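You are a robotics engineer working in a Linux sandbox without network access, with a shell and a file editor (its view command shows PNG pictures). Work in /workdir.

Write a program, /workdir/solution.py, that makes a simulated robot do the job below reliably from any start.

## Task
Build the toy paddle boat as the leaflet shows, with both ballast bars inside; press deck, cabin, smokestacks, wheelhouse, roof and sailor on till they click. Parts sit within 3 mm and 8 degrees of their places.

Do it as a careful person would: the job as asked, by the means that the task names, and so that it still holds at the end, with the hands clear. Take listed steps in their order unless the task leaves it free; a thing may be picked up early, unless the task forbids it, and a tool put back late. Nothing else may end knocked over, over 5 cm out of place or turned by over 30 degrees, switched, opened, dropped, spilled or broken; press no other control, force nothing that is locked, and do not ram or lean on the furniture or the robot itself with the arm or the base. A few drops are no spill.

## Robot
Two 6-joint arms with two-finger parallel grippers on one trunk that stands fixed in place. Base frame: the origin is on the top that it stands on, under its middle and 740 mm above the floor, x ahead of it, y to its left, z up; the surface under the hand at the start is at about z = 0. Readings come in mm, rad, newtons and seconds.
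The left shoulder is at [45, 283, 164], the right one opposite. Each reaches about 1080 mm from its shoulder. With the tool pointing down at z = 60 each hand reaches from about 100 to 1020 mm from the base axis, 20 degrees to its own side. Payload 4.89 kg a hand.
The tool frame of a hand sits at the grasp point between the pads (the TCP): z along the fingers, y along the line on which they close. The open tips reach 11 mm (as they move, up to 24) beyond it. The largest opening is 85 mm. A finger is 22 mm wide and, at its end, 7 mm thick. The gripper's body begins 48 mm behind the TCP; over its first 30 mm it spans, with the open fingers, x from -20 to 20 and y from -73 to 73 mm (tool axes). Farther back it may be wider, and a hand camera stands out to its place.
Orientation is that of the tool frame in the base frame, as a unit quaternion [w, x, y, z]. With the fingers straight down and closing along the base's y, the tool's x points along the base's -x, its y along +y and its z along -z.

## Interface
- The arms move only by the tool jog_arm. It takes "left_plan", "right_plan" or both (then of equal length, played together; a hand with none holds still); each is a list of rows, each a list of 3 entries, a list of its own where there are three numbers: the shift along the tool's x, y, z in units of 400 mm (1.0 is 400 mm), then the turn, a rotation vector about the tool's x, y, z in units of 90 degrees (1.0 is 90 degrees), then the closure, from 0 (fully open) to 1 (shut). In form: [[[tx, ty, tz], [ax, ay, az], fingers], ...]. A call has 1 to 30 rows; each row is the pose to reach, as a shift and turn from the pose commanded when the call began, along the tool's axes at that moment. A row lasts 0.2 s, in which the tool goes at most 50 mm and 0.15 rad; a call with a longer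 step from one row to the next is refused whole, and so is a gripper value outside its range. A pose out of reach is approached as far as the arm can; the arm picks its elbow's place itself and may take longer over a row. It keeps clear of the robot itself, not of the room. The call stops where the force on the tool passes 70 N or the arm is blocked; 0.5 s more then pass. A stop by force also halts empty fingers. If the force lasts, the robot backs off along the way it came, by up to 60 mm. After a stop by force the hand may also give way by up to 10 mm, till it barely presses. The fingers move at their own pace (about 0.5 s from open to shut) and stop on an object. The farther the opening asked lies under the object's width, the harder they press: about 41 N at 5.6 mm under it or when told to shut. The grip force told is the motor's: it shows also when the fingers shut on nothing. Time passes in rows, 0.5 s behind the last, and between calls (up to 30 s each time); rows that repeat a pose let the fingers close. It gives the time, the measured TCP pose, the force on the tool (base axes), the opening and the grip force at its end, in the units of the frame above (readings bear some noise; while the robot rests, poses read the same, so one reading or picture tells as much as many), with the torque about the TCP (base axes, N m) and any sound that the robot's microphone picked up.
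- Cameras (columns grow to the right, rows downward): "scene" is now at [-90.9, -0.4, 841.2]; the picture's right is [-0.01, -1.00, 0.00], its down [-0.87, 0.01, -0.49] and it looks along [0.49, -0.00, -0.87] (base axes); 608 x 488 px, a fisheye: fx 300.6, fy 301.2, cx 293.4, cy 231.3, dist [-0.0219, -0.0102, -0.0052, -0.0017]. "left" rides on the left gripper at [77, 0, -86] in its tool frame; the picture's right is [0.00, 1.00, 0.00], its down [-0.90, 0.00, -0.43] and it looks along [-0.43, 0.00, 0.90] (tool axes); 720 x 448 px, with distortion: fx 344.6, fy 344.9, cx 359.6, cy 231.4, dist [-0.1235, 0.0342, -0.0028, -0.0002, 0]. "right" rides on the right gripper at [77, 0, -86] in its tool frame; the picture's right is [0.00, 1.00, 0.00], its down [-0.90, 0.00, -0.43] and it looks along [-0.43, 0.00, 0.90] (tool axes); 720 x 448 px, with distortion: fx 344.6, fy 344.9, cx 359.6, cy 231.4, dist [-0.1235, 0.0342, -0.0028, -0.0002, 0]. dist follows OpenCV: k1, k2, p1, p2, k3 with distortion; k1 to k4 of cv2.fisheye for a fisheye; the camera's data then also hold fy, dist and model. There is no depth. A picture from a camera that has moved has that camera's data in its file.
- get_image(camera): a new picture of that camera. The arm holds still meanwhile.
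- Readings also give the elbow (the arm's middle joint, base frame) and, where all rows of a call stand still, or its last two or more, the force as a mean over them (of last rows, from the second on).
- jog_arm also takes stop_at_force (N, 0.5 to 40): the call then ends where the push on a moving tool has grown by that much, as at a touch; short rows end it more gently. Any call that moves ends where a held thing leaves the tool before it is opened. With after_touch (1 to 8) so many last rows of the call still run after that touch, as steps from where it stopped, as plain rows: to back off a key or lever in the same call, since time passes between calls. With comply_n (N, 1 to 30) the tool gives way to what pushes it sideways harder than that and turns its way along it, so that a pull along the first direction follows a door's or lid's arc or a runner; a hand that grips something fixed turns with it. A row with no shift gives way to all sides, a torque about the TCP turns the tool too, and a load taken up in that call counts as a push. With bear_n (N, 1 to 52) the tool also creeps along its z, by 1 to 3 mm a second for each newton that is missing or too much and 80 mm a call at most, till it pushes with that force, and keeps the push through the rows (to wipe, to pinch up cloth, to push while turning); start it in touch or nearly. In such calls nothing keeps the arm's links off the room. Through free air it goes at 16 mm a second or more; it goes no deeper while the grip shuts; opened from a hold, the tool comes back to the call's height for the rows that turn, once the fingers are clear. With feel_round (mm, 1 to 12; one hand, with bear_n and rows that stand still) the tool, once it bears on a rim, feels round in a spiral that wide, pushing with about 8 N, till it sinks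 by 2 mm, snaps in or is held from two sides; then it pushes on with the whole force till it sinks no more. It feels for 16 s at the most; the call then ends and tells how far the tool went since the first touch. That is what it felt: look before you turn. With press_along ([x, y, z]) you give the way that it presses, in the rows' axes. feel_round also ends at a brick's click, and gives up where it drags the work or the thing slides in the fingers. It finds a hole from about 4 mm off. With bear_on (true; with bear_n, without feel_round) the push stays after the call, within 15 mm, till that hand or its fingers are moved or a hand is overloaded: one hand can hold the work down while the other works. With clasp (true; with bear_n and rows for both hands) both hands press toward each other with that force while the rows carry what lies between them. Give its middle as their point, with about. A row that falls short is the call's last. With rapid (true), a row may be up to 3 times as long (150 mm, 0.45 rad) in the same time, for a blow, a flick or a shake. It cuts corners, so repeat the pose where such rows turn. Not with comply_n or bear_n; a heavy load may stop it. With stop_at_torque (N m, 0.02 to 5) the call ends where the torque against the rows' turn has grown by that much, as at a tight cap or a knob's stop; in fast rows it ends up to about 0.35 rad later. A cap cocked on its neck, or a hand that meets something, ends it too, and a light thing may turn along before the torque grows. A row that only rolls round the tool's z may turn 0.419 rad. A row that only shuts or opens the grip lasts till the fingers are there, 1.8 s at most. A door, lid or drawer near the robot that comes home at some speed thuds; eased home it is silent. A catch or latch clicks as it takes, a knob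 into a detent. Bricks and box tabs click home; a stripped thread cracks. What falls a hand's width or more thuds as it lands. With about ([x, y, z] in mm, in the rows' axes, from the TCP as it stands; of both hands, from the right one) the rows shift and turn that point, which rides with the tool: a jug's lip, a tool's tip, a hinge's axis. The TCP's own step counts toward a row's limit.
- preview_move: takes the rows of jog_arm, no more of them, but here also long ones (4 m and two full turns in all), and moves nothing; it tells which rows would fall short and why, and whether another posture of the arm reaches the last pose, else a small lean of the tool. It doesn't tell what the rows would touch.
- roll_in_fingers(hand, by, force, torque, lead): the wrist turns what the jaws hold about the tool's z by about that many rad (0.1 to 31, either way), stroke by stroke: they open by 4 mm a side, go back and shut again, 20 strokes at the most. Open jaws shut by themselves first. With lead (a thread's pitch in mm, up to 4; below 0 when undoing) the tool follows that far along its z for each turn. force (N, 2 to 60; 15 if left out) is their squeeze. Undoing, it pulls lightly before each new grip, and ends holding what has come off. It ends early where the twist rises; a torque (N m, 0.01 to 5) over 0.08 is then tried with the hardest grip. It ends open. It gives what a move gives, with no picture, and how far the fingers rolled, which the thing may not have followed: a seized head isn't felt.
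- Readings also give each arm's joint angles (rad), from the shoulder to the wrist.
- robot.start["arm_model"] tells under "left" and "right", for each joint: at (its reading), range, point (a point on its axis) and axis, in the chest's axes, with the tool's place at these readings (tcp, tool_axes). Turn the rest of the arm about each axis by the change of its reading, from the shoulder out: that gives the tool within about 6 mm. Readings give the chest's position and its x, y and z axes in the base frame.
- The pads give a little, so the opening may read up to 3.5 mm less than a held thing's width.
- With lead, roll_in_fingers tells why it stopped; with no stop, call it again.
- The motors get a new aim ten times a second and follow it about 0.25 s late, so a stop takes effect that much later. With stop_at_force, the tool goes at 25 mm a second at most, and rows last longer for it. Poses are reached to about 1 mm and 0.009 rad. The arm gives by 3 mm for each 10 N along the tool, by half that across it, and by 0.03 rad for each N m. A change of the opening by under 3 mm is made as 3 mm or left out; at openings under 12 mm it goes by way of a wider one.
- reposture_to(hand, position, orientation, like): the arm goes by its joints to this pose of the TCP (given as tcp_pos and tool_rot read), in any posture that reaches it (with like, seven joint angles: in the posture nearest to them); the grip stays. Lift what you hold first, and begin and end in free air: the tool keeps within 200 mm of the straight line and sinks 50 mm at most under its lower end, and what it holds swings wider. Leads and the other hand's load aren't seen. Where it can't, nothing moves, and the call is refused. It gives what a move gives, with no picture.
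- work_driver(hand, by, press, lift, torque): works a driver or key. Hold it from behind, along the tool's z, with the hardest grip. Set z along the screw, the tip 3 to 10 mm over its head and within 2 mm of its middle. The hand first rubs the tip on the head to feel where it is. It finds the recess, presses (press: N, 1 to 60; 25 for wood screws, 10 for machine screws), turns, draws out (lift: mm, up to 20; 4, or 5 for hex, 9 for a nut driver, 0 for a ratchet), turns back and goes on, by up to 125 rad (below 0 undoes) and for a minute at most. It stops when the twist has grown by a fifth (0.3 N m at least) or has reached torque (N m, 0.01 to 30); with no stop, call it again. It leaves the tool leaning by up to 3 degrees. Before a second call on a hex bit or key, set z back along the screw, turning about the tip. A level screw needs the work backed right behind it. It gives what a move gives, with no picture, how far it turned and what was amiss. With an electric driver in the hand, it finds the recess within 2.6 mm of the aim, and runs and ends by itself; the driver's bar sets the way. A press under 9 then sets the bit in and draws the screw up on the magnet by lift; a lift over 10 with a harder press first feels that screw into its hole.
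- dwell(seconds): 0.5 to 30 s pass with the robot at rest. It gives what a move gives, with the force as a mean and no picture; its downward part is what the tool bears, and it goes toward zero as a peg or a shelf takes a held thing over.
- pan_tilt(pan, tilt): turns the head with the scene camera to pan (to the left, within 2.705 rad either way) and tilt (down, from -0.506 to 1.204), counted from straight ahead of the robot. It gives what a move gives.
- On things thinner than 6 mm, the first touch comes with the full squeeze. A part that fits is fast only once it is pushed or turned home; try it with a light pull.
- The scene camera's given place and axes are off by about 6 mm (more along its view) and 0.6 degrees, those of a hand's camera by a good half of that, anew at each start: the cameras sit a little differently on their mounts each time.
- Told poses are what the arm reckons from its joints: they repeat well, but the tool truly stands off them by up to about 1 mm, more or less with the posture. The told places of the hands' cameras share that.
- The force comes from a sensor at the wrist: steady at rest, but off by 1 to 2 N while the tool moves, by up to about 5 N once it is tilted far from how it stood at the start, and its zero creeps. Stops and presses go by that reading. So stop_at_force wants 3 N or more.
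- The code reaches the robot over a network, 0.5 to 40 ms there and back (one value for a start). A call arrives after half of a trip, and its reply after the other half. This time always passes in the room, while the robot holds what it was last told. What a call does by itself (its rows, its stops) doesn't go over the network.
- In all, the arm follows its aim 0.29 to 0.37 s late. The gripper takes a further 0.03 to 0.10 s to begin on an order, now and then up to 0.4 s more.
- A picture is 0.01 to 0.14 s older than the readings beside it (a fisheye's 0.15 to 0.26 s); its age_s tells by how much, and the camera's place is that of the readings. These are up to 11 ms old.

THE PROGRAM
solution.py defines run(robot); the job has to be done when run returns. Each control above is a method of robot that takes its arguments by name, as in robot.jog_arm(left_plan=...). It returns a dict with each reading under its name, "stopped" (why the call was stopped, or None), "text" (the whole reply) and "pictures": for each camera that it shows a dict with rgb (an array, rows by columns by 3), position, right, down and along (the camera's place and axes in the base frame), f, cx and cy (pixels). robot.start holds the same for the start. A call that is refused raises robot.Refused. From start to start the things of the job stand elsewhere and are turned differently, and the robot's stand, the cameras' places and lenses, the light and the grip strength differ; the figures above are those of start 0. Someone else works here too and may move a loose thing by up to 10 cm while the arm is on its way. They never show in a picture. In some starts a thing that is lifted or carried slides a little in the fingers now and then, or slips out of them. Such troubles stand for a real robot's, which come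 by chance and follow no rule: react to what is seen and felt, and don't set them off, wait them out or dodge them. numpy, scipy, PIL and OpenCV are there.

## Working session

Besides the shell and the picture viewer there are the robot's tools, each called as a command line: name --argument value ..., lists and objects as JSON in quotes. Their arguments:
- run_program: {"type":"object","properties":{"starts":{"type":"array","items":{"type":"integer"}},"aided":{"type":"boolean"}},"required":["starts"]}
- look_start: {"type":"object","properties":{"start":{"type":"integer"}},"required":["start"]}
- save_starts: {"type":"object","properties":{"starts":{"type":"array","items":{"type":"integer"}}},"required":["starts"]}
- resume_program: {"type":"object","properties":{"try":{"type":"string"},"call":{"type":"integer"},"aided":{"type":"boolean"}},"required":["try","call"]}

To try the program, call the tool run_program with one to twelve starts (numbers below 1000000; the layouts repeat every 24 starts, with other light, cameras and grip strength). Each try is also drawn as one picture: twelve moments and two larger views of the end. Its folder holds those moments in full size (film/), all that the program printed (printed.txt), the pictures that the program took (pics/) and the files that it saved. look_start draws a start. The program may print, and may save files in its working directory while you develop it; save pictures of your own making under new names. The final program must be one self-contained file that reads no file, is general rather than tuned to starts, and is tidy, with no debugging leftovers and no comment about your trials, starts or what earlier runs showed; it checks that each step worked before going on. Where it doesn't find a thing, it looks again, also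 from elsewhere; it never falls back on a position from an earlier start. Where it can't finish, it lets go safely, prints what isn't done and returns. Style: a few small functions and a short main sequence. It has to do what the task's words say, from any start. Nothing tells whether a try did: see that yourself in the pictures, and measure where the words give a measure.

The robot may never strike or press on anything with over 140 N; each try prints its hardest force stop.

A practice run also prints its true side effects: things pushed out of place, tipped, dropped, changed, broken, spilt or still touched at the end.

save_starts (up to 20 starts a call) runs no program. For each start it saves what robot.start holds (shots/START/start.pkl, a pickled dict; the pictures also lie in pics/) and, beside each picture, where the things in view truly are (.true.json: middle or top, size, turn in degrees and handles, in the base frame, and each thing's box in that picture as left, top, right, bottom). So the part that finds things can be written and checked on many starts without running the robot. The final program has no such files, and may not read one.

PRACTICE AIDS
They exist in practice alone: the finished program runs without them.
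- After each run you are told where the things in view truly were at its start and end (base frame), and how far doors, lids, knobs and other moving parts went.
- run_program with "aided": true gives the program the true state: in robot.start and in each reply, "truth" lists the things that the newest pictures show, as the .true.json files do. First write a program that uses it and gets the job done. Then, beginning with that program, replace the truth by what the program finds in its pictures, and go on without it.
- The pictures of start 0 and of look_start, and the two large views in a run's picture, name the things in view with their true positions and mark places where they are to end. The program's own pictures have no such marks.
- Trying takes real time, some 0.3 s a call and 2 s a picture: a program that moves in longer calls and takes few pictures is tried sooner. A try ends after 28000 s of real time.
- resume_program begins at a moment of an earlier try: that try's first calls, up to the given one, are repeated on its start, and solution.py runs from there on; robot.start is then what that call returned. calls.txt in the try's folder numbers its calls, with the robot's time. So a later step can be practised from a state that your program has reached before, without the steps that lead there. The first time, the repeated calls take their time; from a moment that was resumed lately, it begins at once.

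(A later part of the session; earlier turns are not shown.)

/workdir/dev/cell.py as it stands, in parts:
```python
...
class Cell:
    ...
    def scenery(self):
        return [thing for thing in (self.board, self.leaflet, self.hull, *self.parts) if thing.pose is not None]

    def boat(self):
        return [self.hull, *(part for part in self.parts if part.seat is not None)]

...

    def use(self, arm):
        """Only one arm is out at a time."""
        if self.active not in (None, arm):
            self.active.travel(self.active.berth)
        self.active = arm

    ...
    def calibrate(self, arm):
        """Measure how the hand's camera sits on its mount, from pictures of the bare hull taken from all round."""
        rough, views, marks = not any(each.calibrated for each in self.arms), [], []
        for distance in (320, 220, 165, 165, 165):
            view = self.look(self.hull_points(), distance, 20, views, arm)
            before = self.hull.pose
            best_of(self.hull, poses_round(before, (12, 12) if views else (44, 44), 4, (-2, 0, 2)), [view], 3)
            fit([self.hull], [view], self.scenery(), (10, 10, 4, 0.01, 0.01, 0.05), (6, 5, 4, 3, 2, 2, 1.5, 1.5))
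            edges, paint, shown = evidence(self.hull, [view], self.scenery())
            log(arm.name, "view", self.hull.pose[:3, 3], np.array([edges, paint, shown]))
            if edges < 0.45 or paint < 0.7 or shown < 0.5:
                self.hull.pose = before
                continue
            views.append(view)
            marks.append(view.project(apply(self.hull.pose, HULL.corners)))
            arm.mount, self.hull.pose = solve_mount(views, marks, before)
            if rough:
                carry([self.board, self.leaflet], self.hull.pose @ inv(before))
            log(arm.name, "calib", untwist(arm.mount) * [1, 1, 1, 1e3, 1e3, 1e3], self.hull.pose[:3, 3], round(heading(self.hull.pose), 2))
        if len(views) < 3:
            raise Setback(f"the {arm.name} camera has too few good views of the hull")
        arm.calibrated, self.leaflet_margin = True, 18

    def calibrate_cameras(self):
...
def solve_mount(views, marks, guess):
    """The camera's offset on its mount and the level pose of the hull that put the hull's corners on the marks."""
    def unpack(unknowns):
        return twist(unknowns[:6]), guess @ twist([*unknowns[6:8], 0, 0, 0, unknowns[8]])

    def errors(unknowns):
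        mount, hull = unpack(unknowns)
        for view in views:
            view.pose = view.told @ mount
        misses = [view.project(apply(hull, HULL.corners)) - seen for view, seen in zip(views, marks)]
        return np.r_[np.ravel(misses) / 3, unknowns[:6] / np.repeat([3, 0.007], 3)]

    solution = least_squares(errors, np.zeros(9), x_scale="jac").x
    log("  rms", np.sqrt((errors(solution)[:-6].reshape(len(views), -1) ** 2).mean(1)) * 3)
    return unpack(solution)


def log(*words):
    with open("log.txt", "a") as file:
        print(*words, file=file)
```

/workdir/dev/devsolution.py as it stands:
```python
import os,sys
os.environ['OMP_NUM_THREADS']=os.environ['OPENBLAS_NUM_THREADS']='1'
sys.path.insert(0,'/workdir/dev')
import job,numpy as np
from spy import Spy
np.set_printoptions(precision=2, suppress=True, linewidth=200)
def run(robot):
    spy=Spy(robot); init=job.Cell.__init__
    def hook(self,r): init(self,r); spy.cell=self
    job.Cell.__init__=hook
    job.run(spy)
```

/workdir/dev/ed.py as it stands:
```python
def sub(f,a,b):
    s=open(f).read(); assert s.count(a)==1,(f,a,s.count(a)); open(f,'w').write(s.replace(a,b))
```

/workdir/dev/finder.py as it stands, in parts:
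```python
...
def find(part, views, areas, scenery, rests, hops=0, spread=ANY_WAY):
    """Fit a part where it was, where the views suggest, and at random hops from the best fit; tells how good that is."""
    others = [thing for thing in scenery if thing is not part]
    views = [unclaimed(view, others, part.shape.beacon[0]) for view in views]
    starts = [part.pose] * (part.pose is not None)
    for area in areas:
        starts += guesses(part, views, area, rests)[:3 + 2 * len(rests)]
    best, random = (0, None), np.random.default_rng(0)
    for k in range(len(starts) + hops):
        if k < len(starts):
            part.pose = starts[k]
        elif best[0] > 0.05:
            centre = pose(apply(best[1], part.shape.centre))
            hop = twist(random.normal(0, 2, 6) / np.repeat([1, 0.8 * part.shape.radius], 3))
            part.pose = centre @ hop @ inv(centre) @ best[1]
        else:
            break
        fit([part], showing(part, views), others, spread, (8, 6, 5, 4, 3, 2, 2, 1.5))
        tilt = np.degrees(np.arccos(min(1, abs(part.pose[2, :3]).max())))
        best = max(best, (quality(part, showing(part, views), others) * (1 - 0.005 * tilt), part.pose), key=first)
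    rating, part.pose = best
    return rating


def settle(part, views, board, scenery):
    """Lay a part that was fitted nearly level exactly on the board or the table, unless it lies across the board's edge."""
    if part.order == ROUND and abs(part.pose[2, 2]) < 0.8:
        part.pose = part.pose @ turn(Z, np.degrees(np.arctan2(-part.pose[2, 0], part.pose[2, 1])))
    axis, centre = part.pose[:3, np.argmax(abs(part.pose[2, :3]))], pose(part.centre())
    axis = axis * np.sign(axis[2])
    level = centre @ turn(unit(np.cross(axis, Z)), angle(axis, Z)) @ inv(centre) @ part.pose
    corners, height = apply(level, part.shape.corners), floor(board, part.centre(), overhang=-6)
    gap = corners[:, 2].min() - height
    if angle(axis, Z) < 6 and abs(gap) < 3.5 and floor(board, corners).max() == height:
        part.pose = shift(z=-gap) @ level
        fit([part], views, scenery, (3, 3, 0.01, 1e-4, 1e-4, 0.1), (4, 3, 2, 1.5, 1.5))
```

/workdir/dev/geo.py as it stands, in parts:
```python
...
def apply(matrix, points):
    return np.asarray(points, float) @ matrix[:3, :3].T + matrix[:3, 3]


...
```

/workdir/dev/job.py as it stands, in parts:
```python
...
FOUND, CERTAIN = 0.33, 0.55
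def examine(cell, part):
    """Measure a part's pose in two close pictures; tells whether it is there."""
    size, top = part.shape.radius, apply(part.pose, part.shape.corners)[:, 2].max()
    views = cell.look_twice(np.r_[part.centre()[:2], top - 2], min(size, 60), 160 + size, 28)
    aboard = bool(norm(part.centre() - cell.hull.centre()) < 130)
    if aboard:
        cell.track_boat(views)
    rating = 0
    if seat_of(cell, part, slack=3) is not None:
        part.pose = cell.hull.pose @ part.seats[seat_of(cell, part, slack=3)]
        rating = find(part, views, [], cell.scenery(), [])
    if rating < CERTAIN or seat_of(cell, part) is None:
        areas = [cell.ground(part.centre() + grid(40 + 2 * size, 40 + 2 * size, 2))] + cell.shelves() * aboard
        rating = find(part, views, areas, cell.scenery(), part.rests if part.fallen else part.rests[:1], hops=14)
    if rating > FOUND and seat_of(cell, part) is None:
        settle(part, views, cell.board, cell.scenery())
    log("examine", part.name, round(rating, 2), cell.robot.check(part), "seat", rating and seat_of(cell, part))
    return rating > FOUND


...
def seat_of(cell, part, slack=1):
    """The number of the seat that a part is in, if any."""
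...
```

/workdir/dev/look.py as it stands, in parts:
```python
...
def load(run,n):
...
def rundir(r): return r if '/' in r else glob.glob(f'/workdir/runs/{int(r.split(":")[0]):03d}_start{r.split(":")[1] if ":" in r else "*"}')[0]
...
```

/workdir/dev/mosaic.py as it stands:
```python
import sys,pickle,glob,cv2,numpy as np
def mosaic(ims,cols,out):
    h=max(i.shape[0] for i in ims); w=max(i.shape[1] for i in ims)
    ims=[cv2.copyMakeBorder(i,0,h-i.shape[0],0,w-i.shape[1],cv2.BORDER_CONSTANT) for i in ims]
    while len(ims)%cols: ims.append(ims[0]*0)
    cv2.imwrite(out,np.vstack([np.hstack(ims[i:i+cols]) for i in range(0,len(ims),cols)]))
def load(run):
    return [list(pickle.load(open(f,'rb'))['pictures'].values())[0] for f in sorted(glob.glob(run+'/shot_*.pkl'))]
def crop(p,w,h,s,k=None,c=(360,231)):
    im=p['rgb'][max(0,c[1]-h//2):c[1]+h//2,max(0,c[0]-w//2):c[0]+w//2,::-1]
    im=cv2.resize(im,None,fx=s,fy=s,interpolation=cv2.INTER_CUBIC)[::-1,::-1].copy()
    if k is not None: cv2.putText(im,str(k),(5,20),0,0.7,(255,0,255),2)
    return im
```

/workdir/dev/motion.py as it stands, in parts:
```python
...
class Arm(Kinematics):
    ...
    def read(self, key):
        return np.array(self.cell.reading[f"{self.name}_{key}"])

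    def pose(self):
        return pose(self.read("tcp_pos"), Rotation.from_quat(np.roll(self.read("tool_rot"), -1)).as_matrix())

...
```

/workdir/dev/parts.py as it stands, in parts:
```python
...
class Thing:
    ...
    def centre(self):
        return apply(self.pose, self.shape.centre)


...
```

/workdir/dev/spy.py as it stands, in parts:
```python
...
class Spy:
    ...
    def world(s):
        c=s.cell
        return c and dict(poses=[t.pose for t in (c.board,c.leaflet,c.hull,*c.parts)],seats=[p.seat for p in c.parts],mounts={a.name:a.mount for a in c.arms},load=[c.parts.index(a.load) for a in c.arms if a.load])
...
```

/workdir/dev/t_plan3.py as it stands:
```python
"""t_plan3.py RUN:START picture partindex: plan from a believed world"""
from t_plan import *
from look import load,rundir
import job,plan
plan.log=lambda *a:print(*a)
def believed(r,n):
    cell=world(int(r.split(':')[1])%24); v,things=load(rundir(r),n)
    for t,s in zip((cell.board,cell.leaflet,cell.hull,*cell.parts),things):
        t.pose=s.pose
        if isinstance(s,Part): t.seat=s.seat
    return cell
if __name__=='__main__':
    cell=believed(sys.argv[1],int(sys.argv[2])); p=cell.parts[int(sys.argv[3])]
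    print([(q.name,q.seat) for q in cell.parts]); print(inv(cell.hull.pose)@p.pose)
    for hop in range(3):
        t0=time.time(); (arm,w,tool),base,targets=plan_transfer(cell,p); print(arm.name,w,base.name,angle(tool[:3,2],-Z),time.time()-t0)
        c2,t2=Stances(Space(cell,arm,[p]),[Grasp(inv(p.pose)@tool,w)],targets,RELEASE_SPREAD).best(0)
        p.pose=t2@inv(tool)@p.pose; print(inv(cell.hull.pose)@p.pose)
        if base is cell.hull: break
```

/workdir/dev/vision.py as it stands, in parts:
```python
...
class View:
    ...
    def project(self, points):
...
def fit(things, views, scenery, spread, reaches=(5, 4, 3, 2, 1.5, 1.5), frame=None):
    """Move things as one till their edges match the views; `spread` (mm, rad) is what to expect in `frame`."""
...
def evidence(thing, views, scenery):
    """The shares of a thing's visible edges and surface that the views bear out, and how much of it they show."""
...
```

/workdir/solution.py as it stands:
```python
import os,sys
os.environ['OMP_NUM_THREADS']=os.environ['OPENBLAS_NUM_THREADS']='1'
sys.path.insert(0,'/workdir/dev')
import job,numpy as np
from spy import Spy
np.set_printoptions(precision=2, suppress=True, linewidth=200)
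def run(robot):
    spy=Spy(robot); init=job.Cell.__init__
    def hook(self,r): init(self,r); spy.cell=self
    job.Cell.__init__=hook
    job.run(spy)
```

```bash
cd /workdir/dev; python - <<'E'
from ed import sub
sub('cell.py','''            fit([self.hull], [view], self.scenery(), (10, 10, 4, 0.01, 0.01, 0.05), (6, 5, 4, 3, 2, 2, 1.5, 1.5))
''','''            find(self.hull, [view], [], self.scenery(), [], hops=10, spread=(10, 10, 6, 0.02, 0.02, 0.05))
''')
sub('cell.py','''            edges, paint, shown = evidence(self.hull, [view], self.scenery())
            log(arm.name, "view", self.hull.pose[:3, 3], np.array([edges, paint, shown]))
            if edges < 0.45 or paint < 0.7 or shown < 0.5:
''','''            edges, paint, shown = evidence(self.hull, [view], self.scenery())
            log(arm.name, "view", self.hull.pose[:3, 3], np.array([edges, paint, shown]))
            if edges < 0.45 or paint < 0.7 or shown < 0.3:
''')
sub('cell.py','''        arm.calibrated, self.leaflet_margin = True, 18
''','''        for view, seen in zip(views, marks):
            hull = copy.copy(self.hull)
            fit([hull], [view], [self.leaflet], (1, 1, 1, 0.005, 0.005, 0.005), (3, 2, 2, 1.5, 1.5))
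            seen[:] = view.project(apply(hull.pose, HULL.corners))
        arm.mount, self.hull.pose = solve_mount(views, marks, self.hull.pose)
        arm.calibrated, self.leaflet_margin = True, 18
''')
sub('finder.py','''    best, random = (0, None), np.random.default_rng(0)''','''    best, random = (0, part.pose), np.random.default_rng(0)''')
sub('finder.py','abs(gap) < 3.5','abs(gap) < 6')
sub('job.py','''    if rating > FOUND and seat_of(cell, part) is None:
        settle(''','''    if rating > FOUND and not cell.over_hull(part):
        settle(''')
sub('cell.py','''    def use(self, arm):''','''    def over_hull(self, part):
        return (abs(apply(inv(self.hull.pose), part.centre()) - HULL.centre)[:2] < (113, 40)).all()

    def use(self, arm):''')
E
grep -n "pose is None\|pose is not None\|pose = None" *.py | grep -E "^(cell|job|finder|plan|motion)"
cat > build.py <<'E'
"""Concatenate the dev modules into the self-contained solution."""
import re,sys
text=''
for m in 'geo parts arm vision motion finder cell plan job'.split():
    s=open(f'/workdir/dev/{m}.py').read()
    s=re.sub(r'^from \w+ import \*\n','',s,flags=re.M)
    s=re.sub(r'^def log\(.*\n(    .*\n)+','',s,flags=re.M)
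    s=re.sub(r'^ *log\(.*\n','',s,flags=re.M)
    text+=s.strip('\n')+'\n\n\n'
text=open('/workdir/dev/head.txt').read()+text.strip('\n')+'\n'
assert 'log(' not in text.replace('log2(','') and 'robot.check' not in text
compile(text,'solution','exec')
open(sys.argv[1] if len(sys.argv)>1 else '/workdir/solution.py','w').write(text)
print(len(text.splitlines()),'lines')
E
cat > head.txt <<'E'
"""Build the toy paddle boat.

Every part has a small solid model. The hand cameras are calibrated on the hull, and the parts are found by fitting
the models' edges to their pictures. One part after the other is then picked up, put in its place, looked at and
pressed till it clicks. After a setback the part is looked for again and the step is repeated.
"""
E
python build.py /tmp/sol.py; python -c "
import sys; sys.path.insert(0,'/tmp'); import sol"
```

```text
cell.py:23:        return [thing for thing in (self.board, self.leaflet, self.hull, *self.parts) if thing.pose is not None]
cell.py:197:            part.pose = None
cell.py:202:                part.pose = None
finder.py:85:    starts = [part.pose] * (part.pose is not None)
job.py:30:    part.pose = None
job.py:40:    if part.pose is not None:
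job.py:47:    part.pose = None
job.py:49:    if part.pose is None or not examine(cell, part):
motion.py:205:        level = 52 if all(part.pose is not None for part in self.cell.parts) else 85
1550 lines
```

```bash
cd /workdir
cp dev/devsolution.py solution.py
```

```text
(no output)
```

run_program --starts '[11,12,13,14,15,16,17,20]' --aided true

```text
start 11: the program ran to its end; ended at 1051 s after 491 calls; force stops 0; side effects: none; picture: runs/018_start11/film.png
truly, at the start (base frame, mm): steel ballast bar middle [663.0, -183.0, 16.0], turned 81.0 degrees; steel ballast bar middle [633.0, -71.0, 16.0], turned 23.0 degrees; paddle wheel middle [660.0, -380.0, 28.0], turned 90.0 degrees; toy life ring middle [622.0, -265.0, 14.0], turned -121.0 degrees; boat mast middle [685.0, -65.0, 42.0], turned 90.0 degrees; boat deck middle [515.0, -329.0, 22.0], turned 90.0 degrees; boat cabin middle [604.0, 194.0, 27.0], turned 19.0 degrees; boat smokestack middle [729.0, -123.0, 17.0], turned 149.0 degrees; boat smokestack middle [637.0, 136.0, 17.0], turned 80.0 degrees; boat wheelhouse middle [759.0, 93.0, 20.0], turned -83.0 degrees; wheelhouse roof middle [514.0, 204.0, 14.0], turned -164.0 degrees; toy sailor middle [699.0, -184.0, 18.0], turned -89.0 degrees; paddle boat hull middle [560.0, -88.0, 25.0], turned 90.0 degrees; paddle boat leaflet middle [299.0, -83.0, 133.0], turned 94.0 degrees; paddle boat work board middle [600.0, -110.0, 13.0], turned 90.0 degrees
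truly, at the end (base frame, mm): paddle wheel middle [560.0, -189.0, 33.0], turned 90.0 degrees; toy life ring middle [560.0, -37.0, 50.0], turned -139.0 degrees; boat mast middle [561.0, -7.0, 78.0], turned 109.0 degrees; boat deck middle [560.0, -66.0, 49.0], turned 90.0 degrees; boat cabin middle [560.0, -93.0, 63.0], turned 90.0 degrees; boat smokestack middle [572.0, -115.0, 93.0], turned 19.0 degrees; boat smokestack middle [549.0, -115.0, 93.0], turned -112.0 degrees; boat wheelhouse middle [560.0, -74.0, 89.0], turned 180.0 degrees; wheelhouse roof middle [560.0, -74.0, 103.0], turned -180.0 degrees; toy sailor middle [560.0, -144.0, 64.0], turned -65.0 degrees
Setback: the fingers met something on their way to the sailor.

start 12: the program ran to its end; ended at 1183 s after 574 calls; force stops 0; side effects: none; picture: runs/018_start12/film.png
truly, at the start (base frame, mm): steel ballast bar middle [223.0, -175.0, 16.0], turned -173.0 degrees; steel ballast bar middle [163.0, -120.0, 16.0], turned 93.0 degrees; paddle wheel middle [127.0, -241.0, 28.0], turned 45.0 degrees; toy life ring middle [324.0, -61.0, 14.0], turned 63.0 degrees; boat mast middle [368.0, -35.0, 42.0], turned 45.0 degrees; boat deck middle [61.0, -102.0, 22.0], turned 45.0 degrees; boat cabin middle [500.0, 161.0, 27.0], turned -90.0 degrees; boat smokestack middle [337.0, 24.0, 17.0], turned 129.0 degrees; boat smokestack middle [333.0, 288.0, 8.0], turned 11.0 degrees; boat wheelhouse middle [444.0, 113.0, 25.0], turned 138.0 degrees; wheelhouse roof middle [584.0, 234.0, 5.0], turned 118.0 degrees; toy sailor middle [462.0, -41.0, 8.0], turned -61.0 degrees; paddle boat leaflet middle [151.0, 244.0, 133.0], turned 52.0 degrees; paddle boat hull middle [263.0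, 36.0, 25.0], turned 45.0 degrees; paddle boat work board middle [276.0, -7.0, 13.0], turned 45.0 degrees
truly, at the end (base frame, mm): steel ballast bar middle [286.0, 60.0, 20.0], turned -135.0 degrees; paddle wheel middle [193.0, -33.0, 33.0], turned 45.0 degrees; toy life ring middle [299.0, 74.0, 50.0], turned 77.0 degrees; boat mast middle [321.0, 96.0, 78.0], turned 59.0 degrees; boat deck middle [280.0, 54.0, 49.0], turned 45.0 degrees; boat cabin middle [261.0, 35.0, 63.0], turned 45.0 degrees; boat smokestack middle [253.0, 11.0, 93.0], turned -120.0 degrees; boat smokestack middle [237.0, 27.0, 93.0], turned -57.0 degrees; boat wheelhouse middle [274.0, 48.0, 89.0], turned 45.0 degrees; wheelhouse roof middle [274.0, 48.0, 103.0], turned 45.0 degrees; toy sailor middle [225.0, -1.0, 64.0], turned 169.0 degrees
Setback: the ballast bar has been moved.

start 13: the program ran to its end; ended at 1129 s after 589 calls; force stops 0; side effects: pb buoy is still touched; picture: runs/018_start13/film.png
truly, at the start (base frame, mm): steel ballast bar middle [255.0, -169.0, 16.0], turned -150.0 degrees; steel ballast bar middle [397.0, 1.0, 16.0], turned 71.0 degrees; paddle wheel middle [198.0, -241.0, 28.0], turned 45.0 degrees; toy life ring middle [313.0, -139.0, 14.0], turned 60.0 degrees; boat mast middle [438.0, -35.0, 42.0], turned 45.0 degrees; boat deck middle [132.0, -102.0, 22.0], turned 45.0 degrees; boat cabin middle [508.0, 235.0, 27.0], turned 31.0 degrees; boat smokestack middle [444.0, 41.0, 17.0], turned -58.0 degrees; boat smokestack middle [475.0, 287.0, 17.0], turned 7.0 degrees; boat wheelhouse middle [566.0, 44.0, 25.0], turned -90.0 degrees; wheelhouse roof middle [588.0, 214.0, 14.0], turned -100.0 degrees; toy sailor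 middle [481.0, 81.0, 18.0], turned -93.0 degrees; paddle boat leaflet middle [206.0, 259.0, 133.0], turned 44.0 degrees; paddle boat hull middle [333.0, 36.0, 25.0], turned 45.0 degrees
truly, at the end (base frame, mm): steel ballast bar middle [317.0, 19.0, 20.0], turned -135.0 degrees; steel ballast bar middle [359.0, 61.0, 20.0], turned 45.0 degrees; paddle wheel middle [265.0, -31.0, 33.0], turned 45.0 degrees; toy life ring middle [513.0, 3.0, 98.0], turned 104.0 degrees; boat mast middle [439.0, -35.0, 42.0], turned 45.0 degrees; boat deck middle [353.0, 55.0, 49.0], turned 45.0 degrees; boat cabin middle [334.0, 36.0, 63.0], turned 45.0 degrees; boat smokestack middle [326.0, 12.0, 93.0], turned 123.0 degrees; boat smokestack middle [310.0, 29.0, 93.0], turned 138.0 degrees; boat wheelhouse middle [347.0, 49.0, 89.0], turned 135.0 degrees; wheelhouse roof middle [347.0, 49.0, 103.0], turned -45.0 degrees; toy sailor middle [479.0, 82.0, 18.0], turned 178.0 degrees; paddle boat work board middle [347.0, -7.0, 13.0], turned 45.0 degrees; paddle boat hull middle [337.0, 39.0, 25.0], turned 45.0 degrees; paddle boat leaflet middle [206.0, 259.0, 133.0], turned 44.0 degrees
Setback: the ballast bar can't be put down as it is held.
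Setback: the ballast bar can't be put down as it is held.
Setback: the ballast bar can't be put down as it is held.
Setback: the life ring can't be put down as it is held.
Setback: the life ring can't be put down as it is held.
Setback: the life ring can't be put down as it is held.
Setback: the life ring can't be put down as it is held.
Setback: the life ring can't be put down as it is held.
Setback: the life ring can't be put down as it is held.
Setback: the life ring can't be put down as it is held.
Setback: the life ring can't be put down as it is held.
Setback: the life ring can't be put down as it is held.
Setback: the life ring can't be put down as it is held.
Setback: the life ring can't be put down as it is held.
Setback: the life ring can't be put down as it is held.
Setback: the life ring can't be put down as it is held.
Setback: the life ring can't be put down as it is held.
Setback: the life ring can't be put down as it is held.
Setback: the life ring can't be put down as it is held.
Setback: the life ring can't be put down as it is held.
Setback: the life ring can't be put down as it is held.
Not done: the life ring is not in its place.
Not done: the sailor is not in its place.
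Not done: the mast is not in its place.

start 14: the program ran to its end; ended at 833 s after 321 calls; force stops 0; side effects: none; picture: runs/018_start14/film.png
truly, at the start (base frame, mm): steel ballast bar middle [683.0, -269.0, 16.0], turned -17.0 degrees; steel ballast bar middle [591.0, -245.0, 16.0], turned -148.0 degrees; paddle wheel middle [660.0, -380.0, 28.0], turned 90.0 degrees; toy life ring middle [658.0, -155.0, 14.0], turned 137.0 degrees; boat mast middle [685.0, -65.0, 42.0], turned 90.0 degrees; boat deck middle [515.0, -329.0, 22.0], turned 90.0 degrees; boat cabin middle [550.0, 258.0, 23.0], turned -48.0 degrees; boat smokestack middle [748.0, -104.0, 15.0], turned 59.0 degrees; boat smokestack middle [725.0, 104.0, 17.0], turned 120.0 degrees; boat wheelhouse middle [710.0, -208.0, 25.0], turned -77.0 degrees; wheelhouse roof middle [696.0, 278.0, 5.0], turned -76.0 degrees; toy sailor middle [629.0, 18.0, 18.0], turned 123.0 degrees; paddle boat leaflet middle [286.0, -118.0, 133.0], turned 84.0 degrees; paddle boat hull middle [560.0, -89.0, 25.0], turned 90.0 degrees; paddle boat work board middle [600.0, -110.0, 13.0], turned 90.0 degrees
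truly, at the end (base frame, mm): steel ballast bar middle [560.0, -118.0, 20.0], turned -91.0 degrees; steel ballast bar middle [561.0, -58.0, 20.0], turned -90.0 degrees; paddle wheel middle [554.0, -32.0, 38.0], turned 173.0 degrees; toy life ring middle [658.0, -155.0, 14.0], turned 137.0 degrees; boat mast middle [685.0, -65.0, 42.0], turned 90.0 degrees; boat deck middle [515.0, -329.0, 22.0], turned 90.0 degrees; boat cabin middle [550.0, 258.0, 23.0], turned -48.0 degrees; boat smokestack middle [748.0, -102.0, 14.0], turned 66.0 degrees; boat wheelhouse middle [710.0, -208.0, 25.0], turned -77.0 degrees; wheelhouse roof middle [696.0, 278.0, 5.0], turned -76.0 degrees
Setback: the paddle wheel does not go into its place.
Setback: the paddle wheel slipped out of the fingers.
Setback: no hand can take the paddle wheel.
Setback: no hand can take the paddle wheel.
Setback: no hand can take the paddle wheel.
Setback: no hand can take the paddle wheel.
Setback: no hand can take the paddle wheel.
Setback: no hand can take the paddle wheel.
Setback: no hand can take the paddle wheel.
Setback: no hand can take the paddle wheel.
Setback: no hand can take the paddle wheel.
Setback: no hand can take the paddle wheel.
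Setback: no hand can take the paddle wheel.
Setback: no hand can take the paddle wheel.
Not done: the paddle wheel is not in its place.
Not done: the deck is not in its place.
Not done: the cabin is not in its place.
Not done: the smokestack is not in its place.
Not done: the smokestack is not in its place.
Not done: the wheelhouse is not in its place.
Not done: the roof is not in its place.
Not done: the life ring is not in its place.
Not done: the sailor is not in its place.
Not done: the mast is not in its place.

start 15: the program ran to its end; ended at 1696 s after 804 calls; force stops 0; side effects: none; picture: runs/018_start15/film.png
truly, at the start (base frame, mm): steel ballast bar middle [579.0, -301.0, 16.0], turned -79.0 degrees; steel ballast bar middle [685.0, -210.0, 16.0], turned 90.0 degrees; paddle wheel middle [660.0, -380.0, 28.0], turned 90.0 degrees; toy life ring middle [595.0, -230.0, 14.0], turned 172.0 degrees; boat mast middle [685.0, -65.0, 42.0], turned 90.0 degrees; boat deck middle [515.0, -329.0, 22.0], turned 90.0 degrees; boat cabin middle [511.0, 224.0, 27.0], turned -47.0 degrees; boat smokestack middle [560.0, 55.0, 17.0], turned -148.0 degrees; boat smokestack middle [642.0, 213.0, 17.0], turned 130.0 degrees; boat wheelhouse middle [691.0, 16.0, 25.0], turned 68.0 degrees; wheelhouse roof middle [711.0, 155.0, 14.0], turned -49.0 degrees; toy sailor middle [736.0, -50.0, 18.0], turned -39.0 degrees; paddle boat hull middle [560.0, -89.0, 25.0], turned 90.0 degrees; paddle boat work board middle [600.0, -110.0, 13.0], turned 90.0 degrees; paddle boat leaflet middle [287.0, -138.0, 133.0], turned 84.0 degrees
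truly, at the end (base frame, mm): paddle wheel middle [558.0, -207.0, 36.0], turned -83.0 degrees; toy life ring middle [542.0, -56.0, 54.0], turned 154.0 degrees; boat mast middle [544.0, -26.0, 82.0], turned 107.0 degrees; boat deck middle [546.0, -85.0, 53.0], turned 96.0 degrees; boat cabin middle [550.0, -112.0, 67.0], turned 96.0 degrees; boat smokestack middle [543.0, -135.0, 98.0], turned 78.0 degrees; boat smokestack middle [566.0, -132.0, 96.0], turned 54.0 degrees; boat wheelhouse middle [550.0, -93.0, 93.0], turned 96.0 degrees; wheelhouse roof middle [551.0, -93.0, 107.0], turned 6.0 degrees; toy sailor middle [555.0, -162.0, 67.0], turned 3.0 degrees
Setback: the smokestack has been moved.
Setback: the fingers did not get the life ring.
Setback: no hand can take the life ring.
Setback: no hand can take the life ring.
Setback: the boat is not to be found.
Setback: the boat is not to be found.
Setback: no arm can take the picture.
/workdir/dev/vision.py:94: RuntimeWarning: overflow encountered in multiply
  depth = (normals * a).sum(1)
  return umr_sum(a, axis, dtype, out, keepdims, initial, where)
  return umr_sum(a, axis, dtype, out, keepdims, initial, where)
Setback: the life ring is not to be found.
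Setback: the life ring is not to be found.
Setback: the life ring is not to be found.
Setback: the life ring is not to be found.
Setback: the left arm fell short: out of reach.
Setback: the left arm fell short: out of reach.
Setback: the life ring is not to be found.
Setback: the life ring is not to be found.
Setback: the life ring is not to be found.
Not done: the life ring is not in its place.

start 16: the program crashed; ended at 1423 s after 688 calls; force stops 0; side effects: none; picture: runs/018_start16/film.png
truly, at the start (base frame, mm): steel ballast bar middle [235.0, -118.0, 16.0], turned -50.0 degrees; steel ballast bar middle [272.0, -156.0, 16.0], turned -176.0 degrees; paddle wheel middle [198.0, -241.0, 28.0], turned 45.0 degrees; toy life ring middle [364.0, -117.0, 14.0], turned -35.0 degrees; boat mast middle [438.0, -35.0, 42.0], turned 45.0 degrees; boat deck middle [132.0, -102.0, 22.0], turned 45.0 degrees; boat cabin middle [576.0, 180.0, 27.0], turned 63.0 degrees; boat smokestack middle [462.0, -8.0, 17.0], turned -121.0 degrees; boat smokestack middle [659.0, 116.0, 17.0], turned -173.0 degrees; boat wheelhouse middle [518.0, 95.0, 25.0], turned 75.0 degrees; wheelhouse roof middle [597.0, 54.0, 14.0], turned 19.0 degrees; toy sailor middle [473.0, -152.0, 9.0], turned -66.0 degrees; paddle boat leaflet middle [228.0, 249.0, 133.0], turned 45.0 degrees; paddle boat hull middle [333.0, 36.0, 25.0], turned 45.0 degrees; paddle boat work board middle [346.0, -7.0, 13.0], turned 45.0 degrees
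truly, at the end (base frame, mm): steel ballast bar middle [354.0, 57.0, 20.0], turned 46.0 degrees; paddle wheel middle [261.0, -37.0, 33.0], turned -135.0 degrees; toy life ring middle [377.0, -89.0, 14.0], turned -18.0 degrees; boat deck middle [347.0, 50.0, 49.0], turned 45.0 degrees; boat cabin middle [328.0, 31.0, 63.0], turned 45.0 degrees; boat smokestack middle [304.0, 24.0, 93.0], turned 94.0 degrees; boat smokestack middle [321.0, 7.0, 93.0], turned -56.0 degrees; boat wheelhouse middle [341.0, 45.0, 89.0], turned 45.0 degrees; wheelhouse roof middle [341.0, 45.0, 103.0], turned -45.0 degrees; toy sailor middle [473.0, -152.0, 9.0], turned -66.0 degrees; paddle boat leaflet middle [228.0, 249.0, 133.0], turned 45.0 degrees; paddle boat hull middle [331.0, 34.0, 25.0], turned 45.0 degrees; paddle boat work board middle [347.0, -7.0, 13.0], turned 45.0 degrees
Setback: the ballast bar can't be put down as it is held.
Setback: the ballast bar can't be put down as it is held.
Setback: the paddle wheel does not go into its place.
Setback: the life ring can't be put down as it is held.
Setback: the life ring can't be put down as it is held.
Setback: the boat is not to be found.
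Setback: the boat is not to be found.
Setback: the boat is not to be found.
Setback: the boat is not to be found.
Setback: the boat is not to be found.
Setback: the boat is not to be found.
Setback: the boat is not to be found.
Traceback (most recent call last):
  File "solution.py", line 11, in run
    job.run(spy)
    ~~~~~~~^^^^^
  File "/workdir/dev/job.py", line 239, in run
    if not persist(cell, lambda: advance(cell, part), 14):
           ~~~~~~~^^^^^^^^^^^^^^^^^^^^^^^^^^^^^^^^^^^^^^^
  File "/workdir/dev/job.py", line 186, in persist
    if step():
       ~~~~^^
  File "/workdir/dev/job.py", line 239, in <lambda>
    if not persist(cell, lambda: advance(cell, part), 14):
                                 ~~~~~~~^^^^^^^^^^^^
  File "/workdir/dev/job.py", line 212, in advance
    cell.find_boat()
    ~~~~~~~~~~~~~~^^
  File "/workdir/dev/cell.py", line 126, in find_boat
    self.track_boat(views)
    ~~~~~~~~~~~~~~~^^^^^^^
  File "/workdir/dev/cell.py", line 108, in track_boat
    log("  boat", untwist(inv(before) @ self.hull.pose) * [1, 1, 1, 57, 57, 57], np.array([edges, paint, shown]), self.robot.check(self.hull))
                  ~~~~~~~^^^^^^^^^^^^^^^^^^^^^^^^^^^^^^
  File "/workdir/dev/geo.py", line 37, in untwist
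    return np.r_[matrix[:3, 3], Rotation.from_matrix(matrix[:3, :3]).as_rotvec()]
                                ~~~~~~~~~~~~~~~~~~~~^^^^^^^^^^^^^^^^
  File "scipy/spatial/transform/_rotation.pyx", line 1143, in scipy.spatial.transform._rotation.Rotation.from_matrix
ValueError: Non-positive determinant (left-handed or null coordinate frame) in rotation matrix 0: [[1.39e+10 3.98e+10 1.22e+09]
 [3.98e+10 1.14e+11 3.49e+09]
 [1.22e+09 3.49e+09 1.07e+08]].

start 17: the program ran to its end; ended at 664 s after 323 calls; force stops 0; side effects: none; picture: runs/018_start17/film.png
truly, at the start (base frame, mm): steel ballast bar middle [657.0, -293.0, 16.0], turned -35.0 degrees; steel ballast bar middle [638.0, -86.0, 16.0], turned -13.0 degrees; paddle wheel middle [660.0, -380.0, 28.0], turned 90.0 degrees; toy life ring middle [635.0, -199.0, 14.0], turned -10.0 degrees; boat mast middle [685.0, -65.0, 42.0], turned 90.0 degrees; boat deck middle [515.0, -329.0, 22.0], turned 90.0 degrees; boat cabin middle [616.0, 233.0, 26.0], turned -164.0 degrees; boat smokestack middle [659.0, 50.0, 17.0], turned -91.0 degrees; boat smokestack middle [574.0, 140.0, 17.0], turned -178.0 degrees; boat wheelhouse middle [595.0, 90.0, 25.0], turned 90.0 degrees; wheelhouse roof middle [533.0, 248.0, 10.0], turned -66.0 degrees; toy sailor middle [708.0, -128.0, 17.0], turned -151.0 degrees; paddle boat hull middle [560.0, -89.0, 25.0], turned 90.0 degrees; paddle boat leaflet middle [283.0, -90.0, 133.0], turned 85.0 degrees; paddle boat work board middle [600.0, -110.0, 13.0], turned 90.0 degrees
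truly, at the end (base frame, mm): steel ballast bar middle [658.0, -294.0, 16.0], turned -35.0 degrees; steel ballast bar middle [684.0, 130.0, 16.0], turned 31.0 degrees; paddle wheel middle [661.0, -381.0, 28.0], turned 90.0 degrees; toy life ring middle [636.0, -199.0, 14.0], turned -10.0 degrees; boat mast middle [686.0, -66.0, 42.0], turned 90.0 degrees; boat deck middle [516.0, -329.0, 22.0], turned 90.0 degrees; boat cabin middle [617.0, 233.0, 25.0], turned -164.0 degrees; boat smokestack middle [661.0, 50.0, 17.0], turned -91.0 degrees; boat smokestack middle [576.0, 140.0, 17.0], turned -179.0 degrees; boat wheelhouse middle [597.0, 90.0, 25.0], turned 90.0 degrees; wheelhouse roof middle [534.0, 248.0, 10.0], turned -64.0 degrees; toy sailor middle [709.0, -129.0, 18.0], turned -151.0 degrees
Setback: the fingers did not get the ballast bar.
Setback: the fingers did not get the ballast bar.
Setback: the ballast bar can't be put down as it is held.
Setback: the ballast bar can't be put down as it is held.
Setback: nothing bears the ballast bar.
Setback: nothing bears the ballast bar.
Setback: the ballast bar can't be put down as it is held.
Setback: nothing bears the ballast bar.
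Setback: the ballast bar does not go into its place.
Not done: the ballast bar is not in its place.
Not done: the ballast bar is not in its place.
Not done: the paddle wheel is not in its place.
Not done: the deck is not in its place.
Not done: the cabin is not in its place.
Not done: the smokestack is not in its place.
Not done: the smokestack is not in its place.
Not done: the wheelhouse is not in its place.
Not done: the roof is not in its place.
Not done: the life ring is not in its place.
Not done: the sailor is not in its place.
Not done: the mast is not in its place.

start 20: the program ran to its end; ended at 916 s after 464 calls; force stops 0; side effects: pb buoy is still touched; picture: runs/018_start20/film.png
truly, at the start (base frame, mm): steel ballast bar middle [249.0, -102.0, 16.0], turned 24.0 degrees; steel ballast bar middle [382.0, -10.0, 16.0], turned 56.0 degrees; paddle wheel middle [198.0, -241.0, 28.0], turned 45.0 degrees; toy life ring middle [373.0, -100.0, 14.0], turned 111.0 degrees; boat mast middle [438.0, -35.0, 42.0], turned 45.0 degrees; boat deck middle [99.0, -156.0, 22.0], turned 45.0 degrees; boat cabin middle [459.0, 263.0, 27.0], turned 24.0 degrees; boat smokestack middle [508.0, 54.0, 17.0], turned -11.0 degrees; boat smokestack middle [644.0, 70.0, 13.0], turned -39.0 degrees; boat wheelhouse middle [488.0, -94.0, 20.0], turned -38.0 degrees; wheelhouse roof middle [629.0, 198.0, 12.0], turned 157.0 degrees; toy sailor middle [446.0, 17.0, 18.0], turned -4.0 degrees; paddle boat hull middle [333.0, 37.0, 25.0], turned 45.0 degrees; paddle boat leaflet middle [192.0, 244.0, 133.0], turned 44.0 degrees; paddle boat work board middle [346.0, -7.0, 13.0], turned 45.0 degrees
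truly, at the end (base frame, mm): steel ballast bar middle [317.0, 20.0, 20.0], turned 46.0 degrees; steel ballast bar middle [359.0, 63.0, 20.0], turned -134.0 degrees; paddle wheel middle [267.0, -32.0, 33.0], turned 46.0 degrees; toy life ring middle [482.0, 89.0, 130.0], turned 131.0 degrees; boat mast middle [439.0, -35.0, 42.0], turned 45.0 degrees; boat deck middle [352.0, 56.0, 49.0], turned 46.0 degrees; boat cabin middle [333.0, 37.0, 63.0], turned 45.0 degrees; boat smokestack middle [326.0, 13.0, 93.0], turned 163.0 degrees; boat smokestack middle [310.0, 29.0, 93.0], turned 68.0 degrees; boat wheelhouse middle [347.0, 50.0, 89.0], turned -134.0 degrees; wheelhouse roof middle [347.0, 50.0, 103.0], turned 135.0 degrees; toy sailor middle [447.0, 19.0, 18.0], turned 78.0 degrees; paddle boat hull middle [337.0, 40.0, 25.0], turned 46.0 degrees; paddle boat work board middle [347.0, -7.0, 13.0], turned 45.0 degrees; paddle boat leaflet middle [192.0, 244.0, 133.0], turned 44.0 degrees
Setback: the fingers did not get the ballast bar.
Setback: the paddle wheel slipped out of the fingers.
Setback: the life ring can't be put down as it is held.
Setback: the life ring can't be put down as it is held.
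Setback: the life ring can't be put down as it is held.
Setback: the life ring can't be put down as it is held.
Setback: the life ring can't be put down as it is held.
Setback: the life ring can't be put down as it is held.
Setback: the life ring can't be put down as it is held.
Setback: the life ring can't be put down as it is held.
Setback: the life ring can't be put down as it is held.
Setback: the life ring can't be put down as it is held.
Setback: the life ring can't be put down as it is held.
Setback: the life ring can't be put down as it is held.
Setback: the life ring can't be put down as it is held.
Setback: the life ring can't be put down as it is held.
Setback: the life ring can't be put down as it is held.
Setback: the life ring can't be put down as it is held.
Setback: the life ring can't be put down as it is held.
Setback: the life ring can't be put down as it is held.
Not done: the life ring is not in its place.
Not done: the sailor is not in its place.
Not done: the mast is not in its place.
```

```bash
cd /workdir/dev; ./lg 18:17 | grep -v -E "view|rms|calib|survey" | cut -c1-170 | head -120
```

```text
#59 P15 P16  boat [ 0.02 0.11 0.09 -0.03 -0.01 -0.03] [0.54 1. 0.66] ERR [-0.1 -0.2 -0.1] yaw -0.1
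#59 examine ballast bar 0.74 ERR [-0.4 -1.4 -0. ] seat None
#59 plan ballast bar 10.9 10.9
#62 P17 hover ballast bar [1. 1. 1.] ERR [-0.4 -1.4 -0. ]
#65 closed [-0.02 -0.26 -0.16] 4.8
#66 SETBACK the fingers did not get the ballast bar
#72 P18 P19  boat [ 0.49 -0.49 0.05 -0.04 0.08 0.01] [0.58 0.96 0.74] ERR [ 0.4 -0.6 0. ] yaw -0.1
#72 examine ballast bar 0.6 ERR [-5. -5.6 7.4] seat None
#72 plan ballast bar 12.8 12.8
#77 P20 hover ballast bar [0.05 0.73 1. ] ERR [-5. -5.6 7.4]
#80 closed [0.86 0.22 0.34] 4.5
#81 SETBACK the fingers did not get the ballast bar
#88 P21 P22 examine ballast bar 0.92 ERR [-0. -0.3 -0.7] seat None
#88 plan ballast bar 17.8 17.8
#92 P23 hover ballast bar [0.85 0.99 1. ] ERR [-0. -0.3 -0.7]
#95 closed [ 0.36 -0.19 0.45] 14.1
#99 P24 grip ballast bar [-0.14 -0.27 -0.06 -0.48] [0.75 0.94 1. ] ERR [ 0.2 -0.8 -0.2]
#99 grip ballast bar [ 3.01 -0.06 -4.47 -4.3 ] [0.94 0.94 1. ] ERR [ 0.5 -4.1 -4.1]
#99  boat [-0.31 0.33 0.07 0.04 -0.05 0.04] [0.85 1. 0.44] ERR [ 0.1 -1. 0.1] yaw -0.0
#103 P25 grip ballast bar [ 0.17 -0.26 0.05 0.13] [0.98 0.91 1. ] ERR [ 0. -3.8 -5. ]
#103 grip ballast bar [ 1.22 -0.16 -1.7 -0.82] [0.98 0.91 1. ] ERR [ 0.1 -5. -6.6]
#103  boat [-0.25 0.47 0.02 0.01 -0.04 -0.02] [0.73 0.99 0.58] ERR [-0.4 -1.2 0.1] yaw -0.1
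#106 down [-0.14 0. -1.01] True
#114 P26 P27  boat [-0.12 -0.33 0.38 0.02 0.01 -0.02] [0.65 0.98 0.85] ERR [-0.2 -1.3 0.5] yaw -0.1
#114 examine ballast bar 0.9 ERR [ 0.4 -1.2 -0.3] seat None
#114 plan ballast bar 16.5 16.5
#117 P28 hover ballast bar [0.81 0.9 1. ] ERR [ 0.4 -1.2 -0.3]
#120 closed [ 0.07 -0.11 -0.61] 14.1
#124 P29 grip ballast bar [-0.25 -0.33 -0.06 -0.37] [0.6 0.99 0.98] ERR [ 0.7 -1.4 0.2]
#124 grip ballast bar [-3.34 -0.49 4.18 3.09] [0.77 0.96 0.98] ERR [ 0.8 -4.7 4.9]
#124  boat [ 0.31 -0.33 -0.48 0.01 0.07 -0.09] [0.72 1. 0.64] ERR [ 0.1 -1. 0. ] yaw -0.2
#124 SETBACK the ballast bar can't be put down as it is held
#128 P30 grip ballast bar [ 0.14 -0.06 0.04 0.27] [0.66 0.83 0.98] ERR [ 0.2 -4.8 5. ]
#128 grip ballast bar [ 1.43 -0. -1.4 -0.95] [0.68 0.83 0.97] ERR [ 0.2 -3.5 3.3]
#132 P31 grip ballast bar [-0.02 0.02 -0.06 0.03] [0.45 0.97 0.98] ERR [ 0.9 -4.4 4.5]
#132 grip ballast bar [ 1.5 0.08 -2.37 -0.7 ] [0.55 0.99 0.97] ERR [ 0.8 -2.9 2.1]
#135 down [-0.22 -0.43 2.57] True
#142 P32 P33 examine ballast bar 0.76 ERR [-0. -0.7 -0. ] seat None
#148 P34 P35 find boat 0.6411149869662061
#148  boat [-0.15 0.22 -0.93 0.57 0.04 -0.04] [0.64 0.99 0.92] ERR [-0.1 -1.1 0.7] yaw -0.2
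#156 P36 P37 examine ballast bar 0.81 ERR [-0.3 -0.7 0. ] seat None
#156 plan ballast bar 12.8 12.8
#159 P38 hover ballast bar [0.88 0.99 1. ] ERR [-0.3 -0.7 0. ]
#162 closed [ 0.54 0.24 -0.07] 14.1
#166 P39 grip ballast bar [-0.17 -0.72 0.01 -0.45] [0.68 1. 0.97] ERR [-0.5 -0.4 0. ]
#166 grip ballast bar [-2.85 -0.78 3.61 1.98] [0.85 0.98 0.97] ERR [-0.5 2.4 4. ]
#166  boat [ 0.05 0.31 -0.62 -0.03 -0.02 0.08] [0.77 1. 0.45] ERR [-0.4 -1. 0.1] yaw -0.1
#166 SETBACK the ballast bar can't be put down as it is held
#170 P40 grip ballast bar [-0.09 -0.13 -0.15 0.02] [0.67 0.98 0.97] ERR [1.7 2.1 3.2]
#170 grip ballast bar [ 8.52 0.45 -9.94 -6.06] [0.99 1. 0.98] ERR [-5.5 -2.7 -7.8]
#176 P41 grip ballast bar [-0.13 0.18 -0. -0.12] [0.74 1. 1. ] ERR [-0. -5.8 -7.9]
#176 grip ballast bar [-4.36 -0.28 6.59 1.91] [0.83 1. 0.97] ERR [-0.5 -1.2 -1.2]
#179 down [-0.26 -0. -6.99] False
#179 SETBACK nothing bears the ballast bar
#182 P42 grip ballast bar [-0.29 -0.07 -0.12 -0.1 ] [0.56 0.43 0.99] ERR [ 4.1 1.7 -7.9]
#182 grip ballast bar [-0.78 -0.09 0.14 -1.24] [0.7 0.44 0.99] ERR [ 3.9 1.6 -7.7]
#186 P43 grip ballast bar [0.17 0.23 0.06 0.15] [0.67 0.95 1. ] ERR [-0. 4.4 -8.1]
#186 grip ballast bar [-3.59 -0.32 8.41 8.22] [0.68 0.95 0.98] ERR [ 0.6 -0.8 1. ]
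#189 down [-0.97 -0.71 -6.65] False
#189 SETBACK nothing bears the ballast bar
#192 P44 grip ballast bar [-0.03 0.05 -0. 0.07] [0.49 0.96 1. ] ERR [ 0.3 4.4 -8.2]
#192 grip ballast bar [-6.28 -0.56 11.55 8.19] [0.74 0.95 0.98] ERR [ 1. -3.2 4.2]
#196 P45 grip ballast bar [0.11 0.14 0.04 0.15] [0.49 0.98 0.98] ERR [ 0.7 -3.8 4.3]
#196 grip ballast bar [ 1.76 0.23 -2.42 -0.74] [0.56 0.99 0.99] ERR [ 0.5 -2.1 1.6]
#199 down [0.47 0.24 2.1 ] True
#207 P46 P47 examine ballast bar 0.76 ERR [-0.1 -0. -0. ] seat None
#214 P48 P49 find boat 0.7182930309662694
#214  boat [-0.11 -0.05 0.27 0.12 0.03 0.01] [0.71 0.95 0.91] ERR [ 0.3 -1. -0.3] yaw -0.2
#222 P50 P51 examine ballast bar 0.76 ERR [-0.7 -0.3 -0. ] seat None
#222 plan ballast bar 13.4 13.4
#225 P52 hover ballast bar [0.44 0.95 1. ] ERR [-0.7 -0.3 -0. ]
#228 closed [-0.35 -0.02 -0.26] 14.1
#232 P53 grip ballast bar [ 0.09 -0.35 0.15 -0.18] [0.55 0.98 0.98] ERR [ 0.5 -0.7 0.3]
#232 grip ballast bar [-2.74 -0.48 4.41 2.58] [0.8 0.97 0.97] ERR [ 0.6 -3.6 5. ]
#232  boat [ 0.15 0.47 0.3 0.06 0.03 -0.01] [0.73 1. 0.63] ERR [-0.2 -0.8 0. ] yaw -0.2
#232 SETBACK the ballast bar can't be put down as it is held
#236 P54 grip ballast bar [ 0.11 0.43 -0. 0.53] [0.31 0.79 1. ] ERR [-3.2 -2.4 4.6]
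#236 grip ballast bar [ 7.19 -0.08 -7.89 -5.2 ] [0.7 0.74 0.97] ERR [ 3.1 0.7 -4.4]
#242 P55 grip ballast bar [-0.03 -0.19 -0.01 0.01] [0.7 0.92 0.96] ERR [ 3.3 1.1 -4.8]
#242 grip ballast bar [-1.76 -0.31 2.03 -0.69] [0.68 0.91 0.95] ERR [ 2. 0.2 -2.8]
#245 down [-0.16 -0.21 -6.51] False
#245 SETBACK nothing bears the ballast bar
#248 P56 grip ballast bar [ 0.05 0.8 0.03 -0.01] [0.54 0.98 1. ] ERR [-0.6 3. -4.5]
#248 grip ballast bar [-5.46 0.21 8.89 4.73] [0.72 0.96 0.97] ERR [ 0. -3. 4.8]
#252 P57 grip ballast bar [-0.07 0.03 -0.07 -0.07] [0.55 0.88 0.97] ERR [ 0.8 -3.7 4.4]
#252 grip ballast bar [-1.67 -0.14 1.33 2. ] [0.49 0.89 0.97] ERR [ 1. -5.3 6.2]
#255 down [ 0.4 -0.38 1.88] True
#263 P58 P59 examine ballast bar 0.7 ERR [0.3 0.4 0. ] seat None
#270 P60 P61 find boat 0.7150892562871187
#270  boat [-0.02 0.16 0.19 0.45 -0.03 -0. ] [0.7 0.99 0.95] ERR [ 0.2 -1.2 -0.4] yaw -0.2
#278 P62 P63 examine ballast bar 0.78 ERR [ 0.2 -0.5 0. ] seat None
#278 plan ballast bar 15.1 15.1
#281 P64 hover ballast bar [0.89 0.98 1. ] ERR [ 0.2 -0.5 0. ]
#284 closed [0.13 0.14 0.33] 14.1
#288 P65 grip ballast bar [-0.2 -0.53 -0.09 -0.16] [0.65 0.98 0.97] ERR [-0. -1. -0.2]
#288 grip ballast bar [-2.34 -0.64 2.37 0.16] [0.89 0.97 0.97] ERR [-0.1 1.1 2.3]
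#288  boat [0.23 0.43 0.5 0.03 0.02 0.05] [0.82 1. 0.45] ERR [-0.2 -0.9 0.1] yaw -0.1
#292 P66 grip ballast bar [ 0.02 0.08 -0.09 0.4 ] [0.86 0.97 0.97] ERR [-0.9 1.1 2.2]
#292 grip ballast bar [ 1.04 0.14 -1.56 -0.24] [0.87 0.98 0.97] ERR [-0.8 0.1 0.7]
#292  boat [ 0.11 0.3 -0.36 -0. -0.04 0.1 ] [0.67 1. 0.4 ] ERR [-0.5 -0.8 -0.3] yaw -0.0
#295 down [0.1 0.9 6.7] True
#296 felt [0.2 1.5 2.3] False
#296 SETBACK the ballast bar does not go into its place
#299 P67 grip ballast bar [ 0.33 -0.46 0.23 0.1 ] [0.82 0.98 0.95] ERR [-0.3 0.7 2.4]
#299 grip ballast bar [ 0.55 -0.45 0.16 -0.1 ] [0.83 0.98 0.95] ERR [-0.3 0.5 2.3]
#303 P68 grip ballast bar [-0.07 0.52 -0.09 0.26] [0.65 1. 0.97] ERR [1. 0.9 2.1]
#303 grip ballast bar [ 2.4 0.64 -2.87 0.94] [0.88 1. 0.98] ERR [-1. -0.4 -0.6]
#306 down [ 0.05 0.02 -3.21] True
#314 P69 P70 examine ballast bar 0.85 ERR [ 0.8 -0.4 0. ] seat None
#320 P71 P72 find boat 0.7344897653509413
#320  boat [-0.03 -0.09 -0.2 -0.19 -0.04 -0. ] [0.73 1. 0.94] ERR [ 0.3 -1.2 0. ] yaw 0.3
```

```bash
cd /workdir/dev; cat show.py; python look.py 18:17 15:1 16:1 17:1 24:0 29:0 39:0 53:0 65:0; python - <<'E'
from look import *
for n in (17,24,29,39,53,65):
    v,t=load(rundir('18:17'),n); print(n,[t.index(x)-3 for x in v.load])
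E
```

```text
from vision import *
from mosaic import mosaic
np.set_printoptions(precision=2, suppress=True, linewidth=160)
def overlay(v,things,k=2,scenery=None,centre=None,size=None):
    im=cv2.resize(np.uint8(np.clip(v.image[:,:,::-1],0,255)),None,fx=k,fy=k,interpolation=cv2.INTER_CUBIC)
    for t in things:
        if t.pose is None: continue
        p,_,_,_,o=trace(v,t,things if scenery is None else scenery,2)
        for u,s in zip(v.project(p),o): cv2.circle(im,tuple(np.round(((u+.5)*k-.5)*16).astype(int)),10,(255,255,0) if s else (255,0,255),-1,cv2.LINE_AA,4)
    if centre is not None:
        c=(v.project(np.array(centre,float))*k); im=cv2.getRectSubPix(im,size,(float(c[0]),float(c[1])))
    return im
17 []
24 [0]
29 [0]
39 [0]
53 [0]
65 [0]
```

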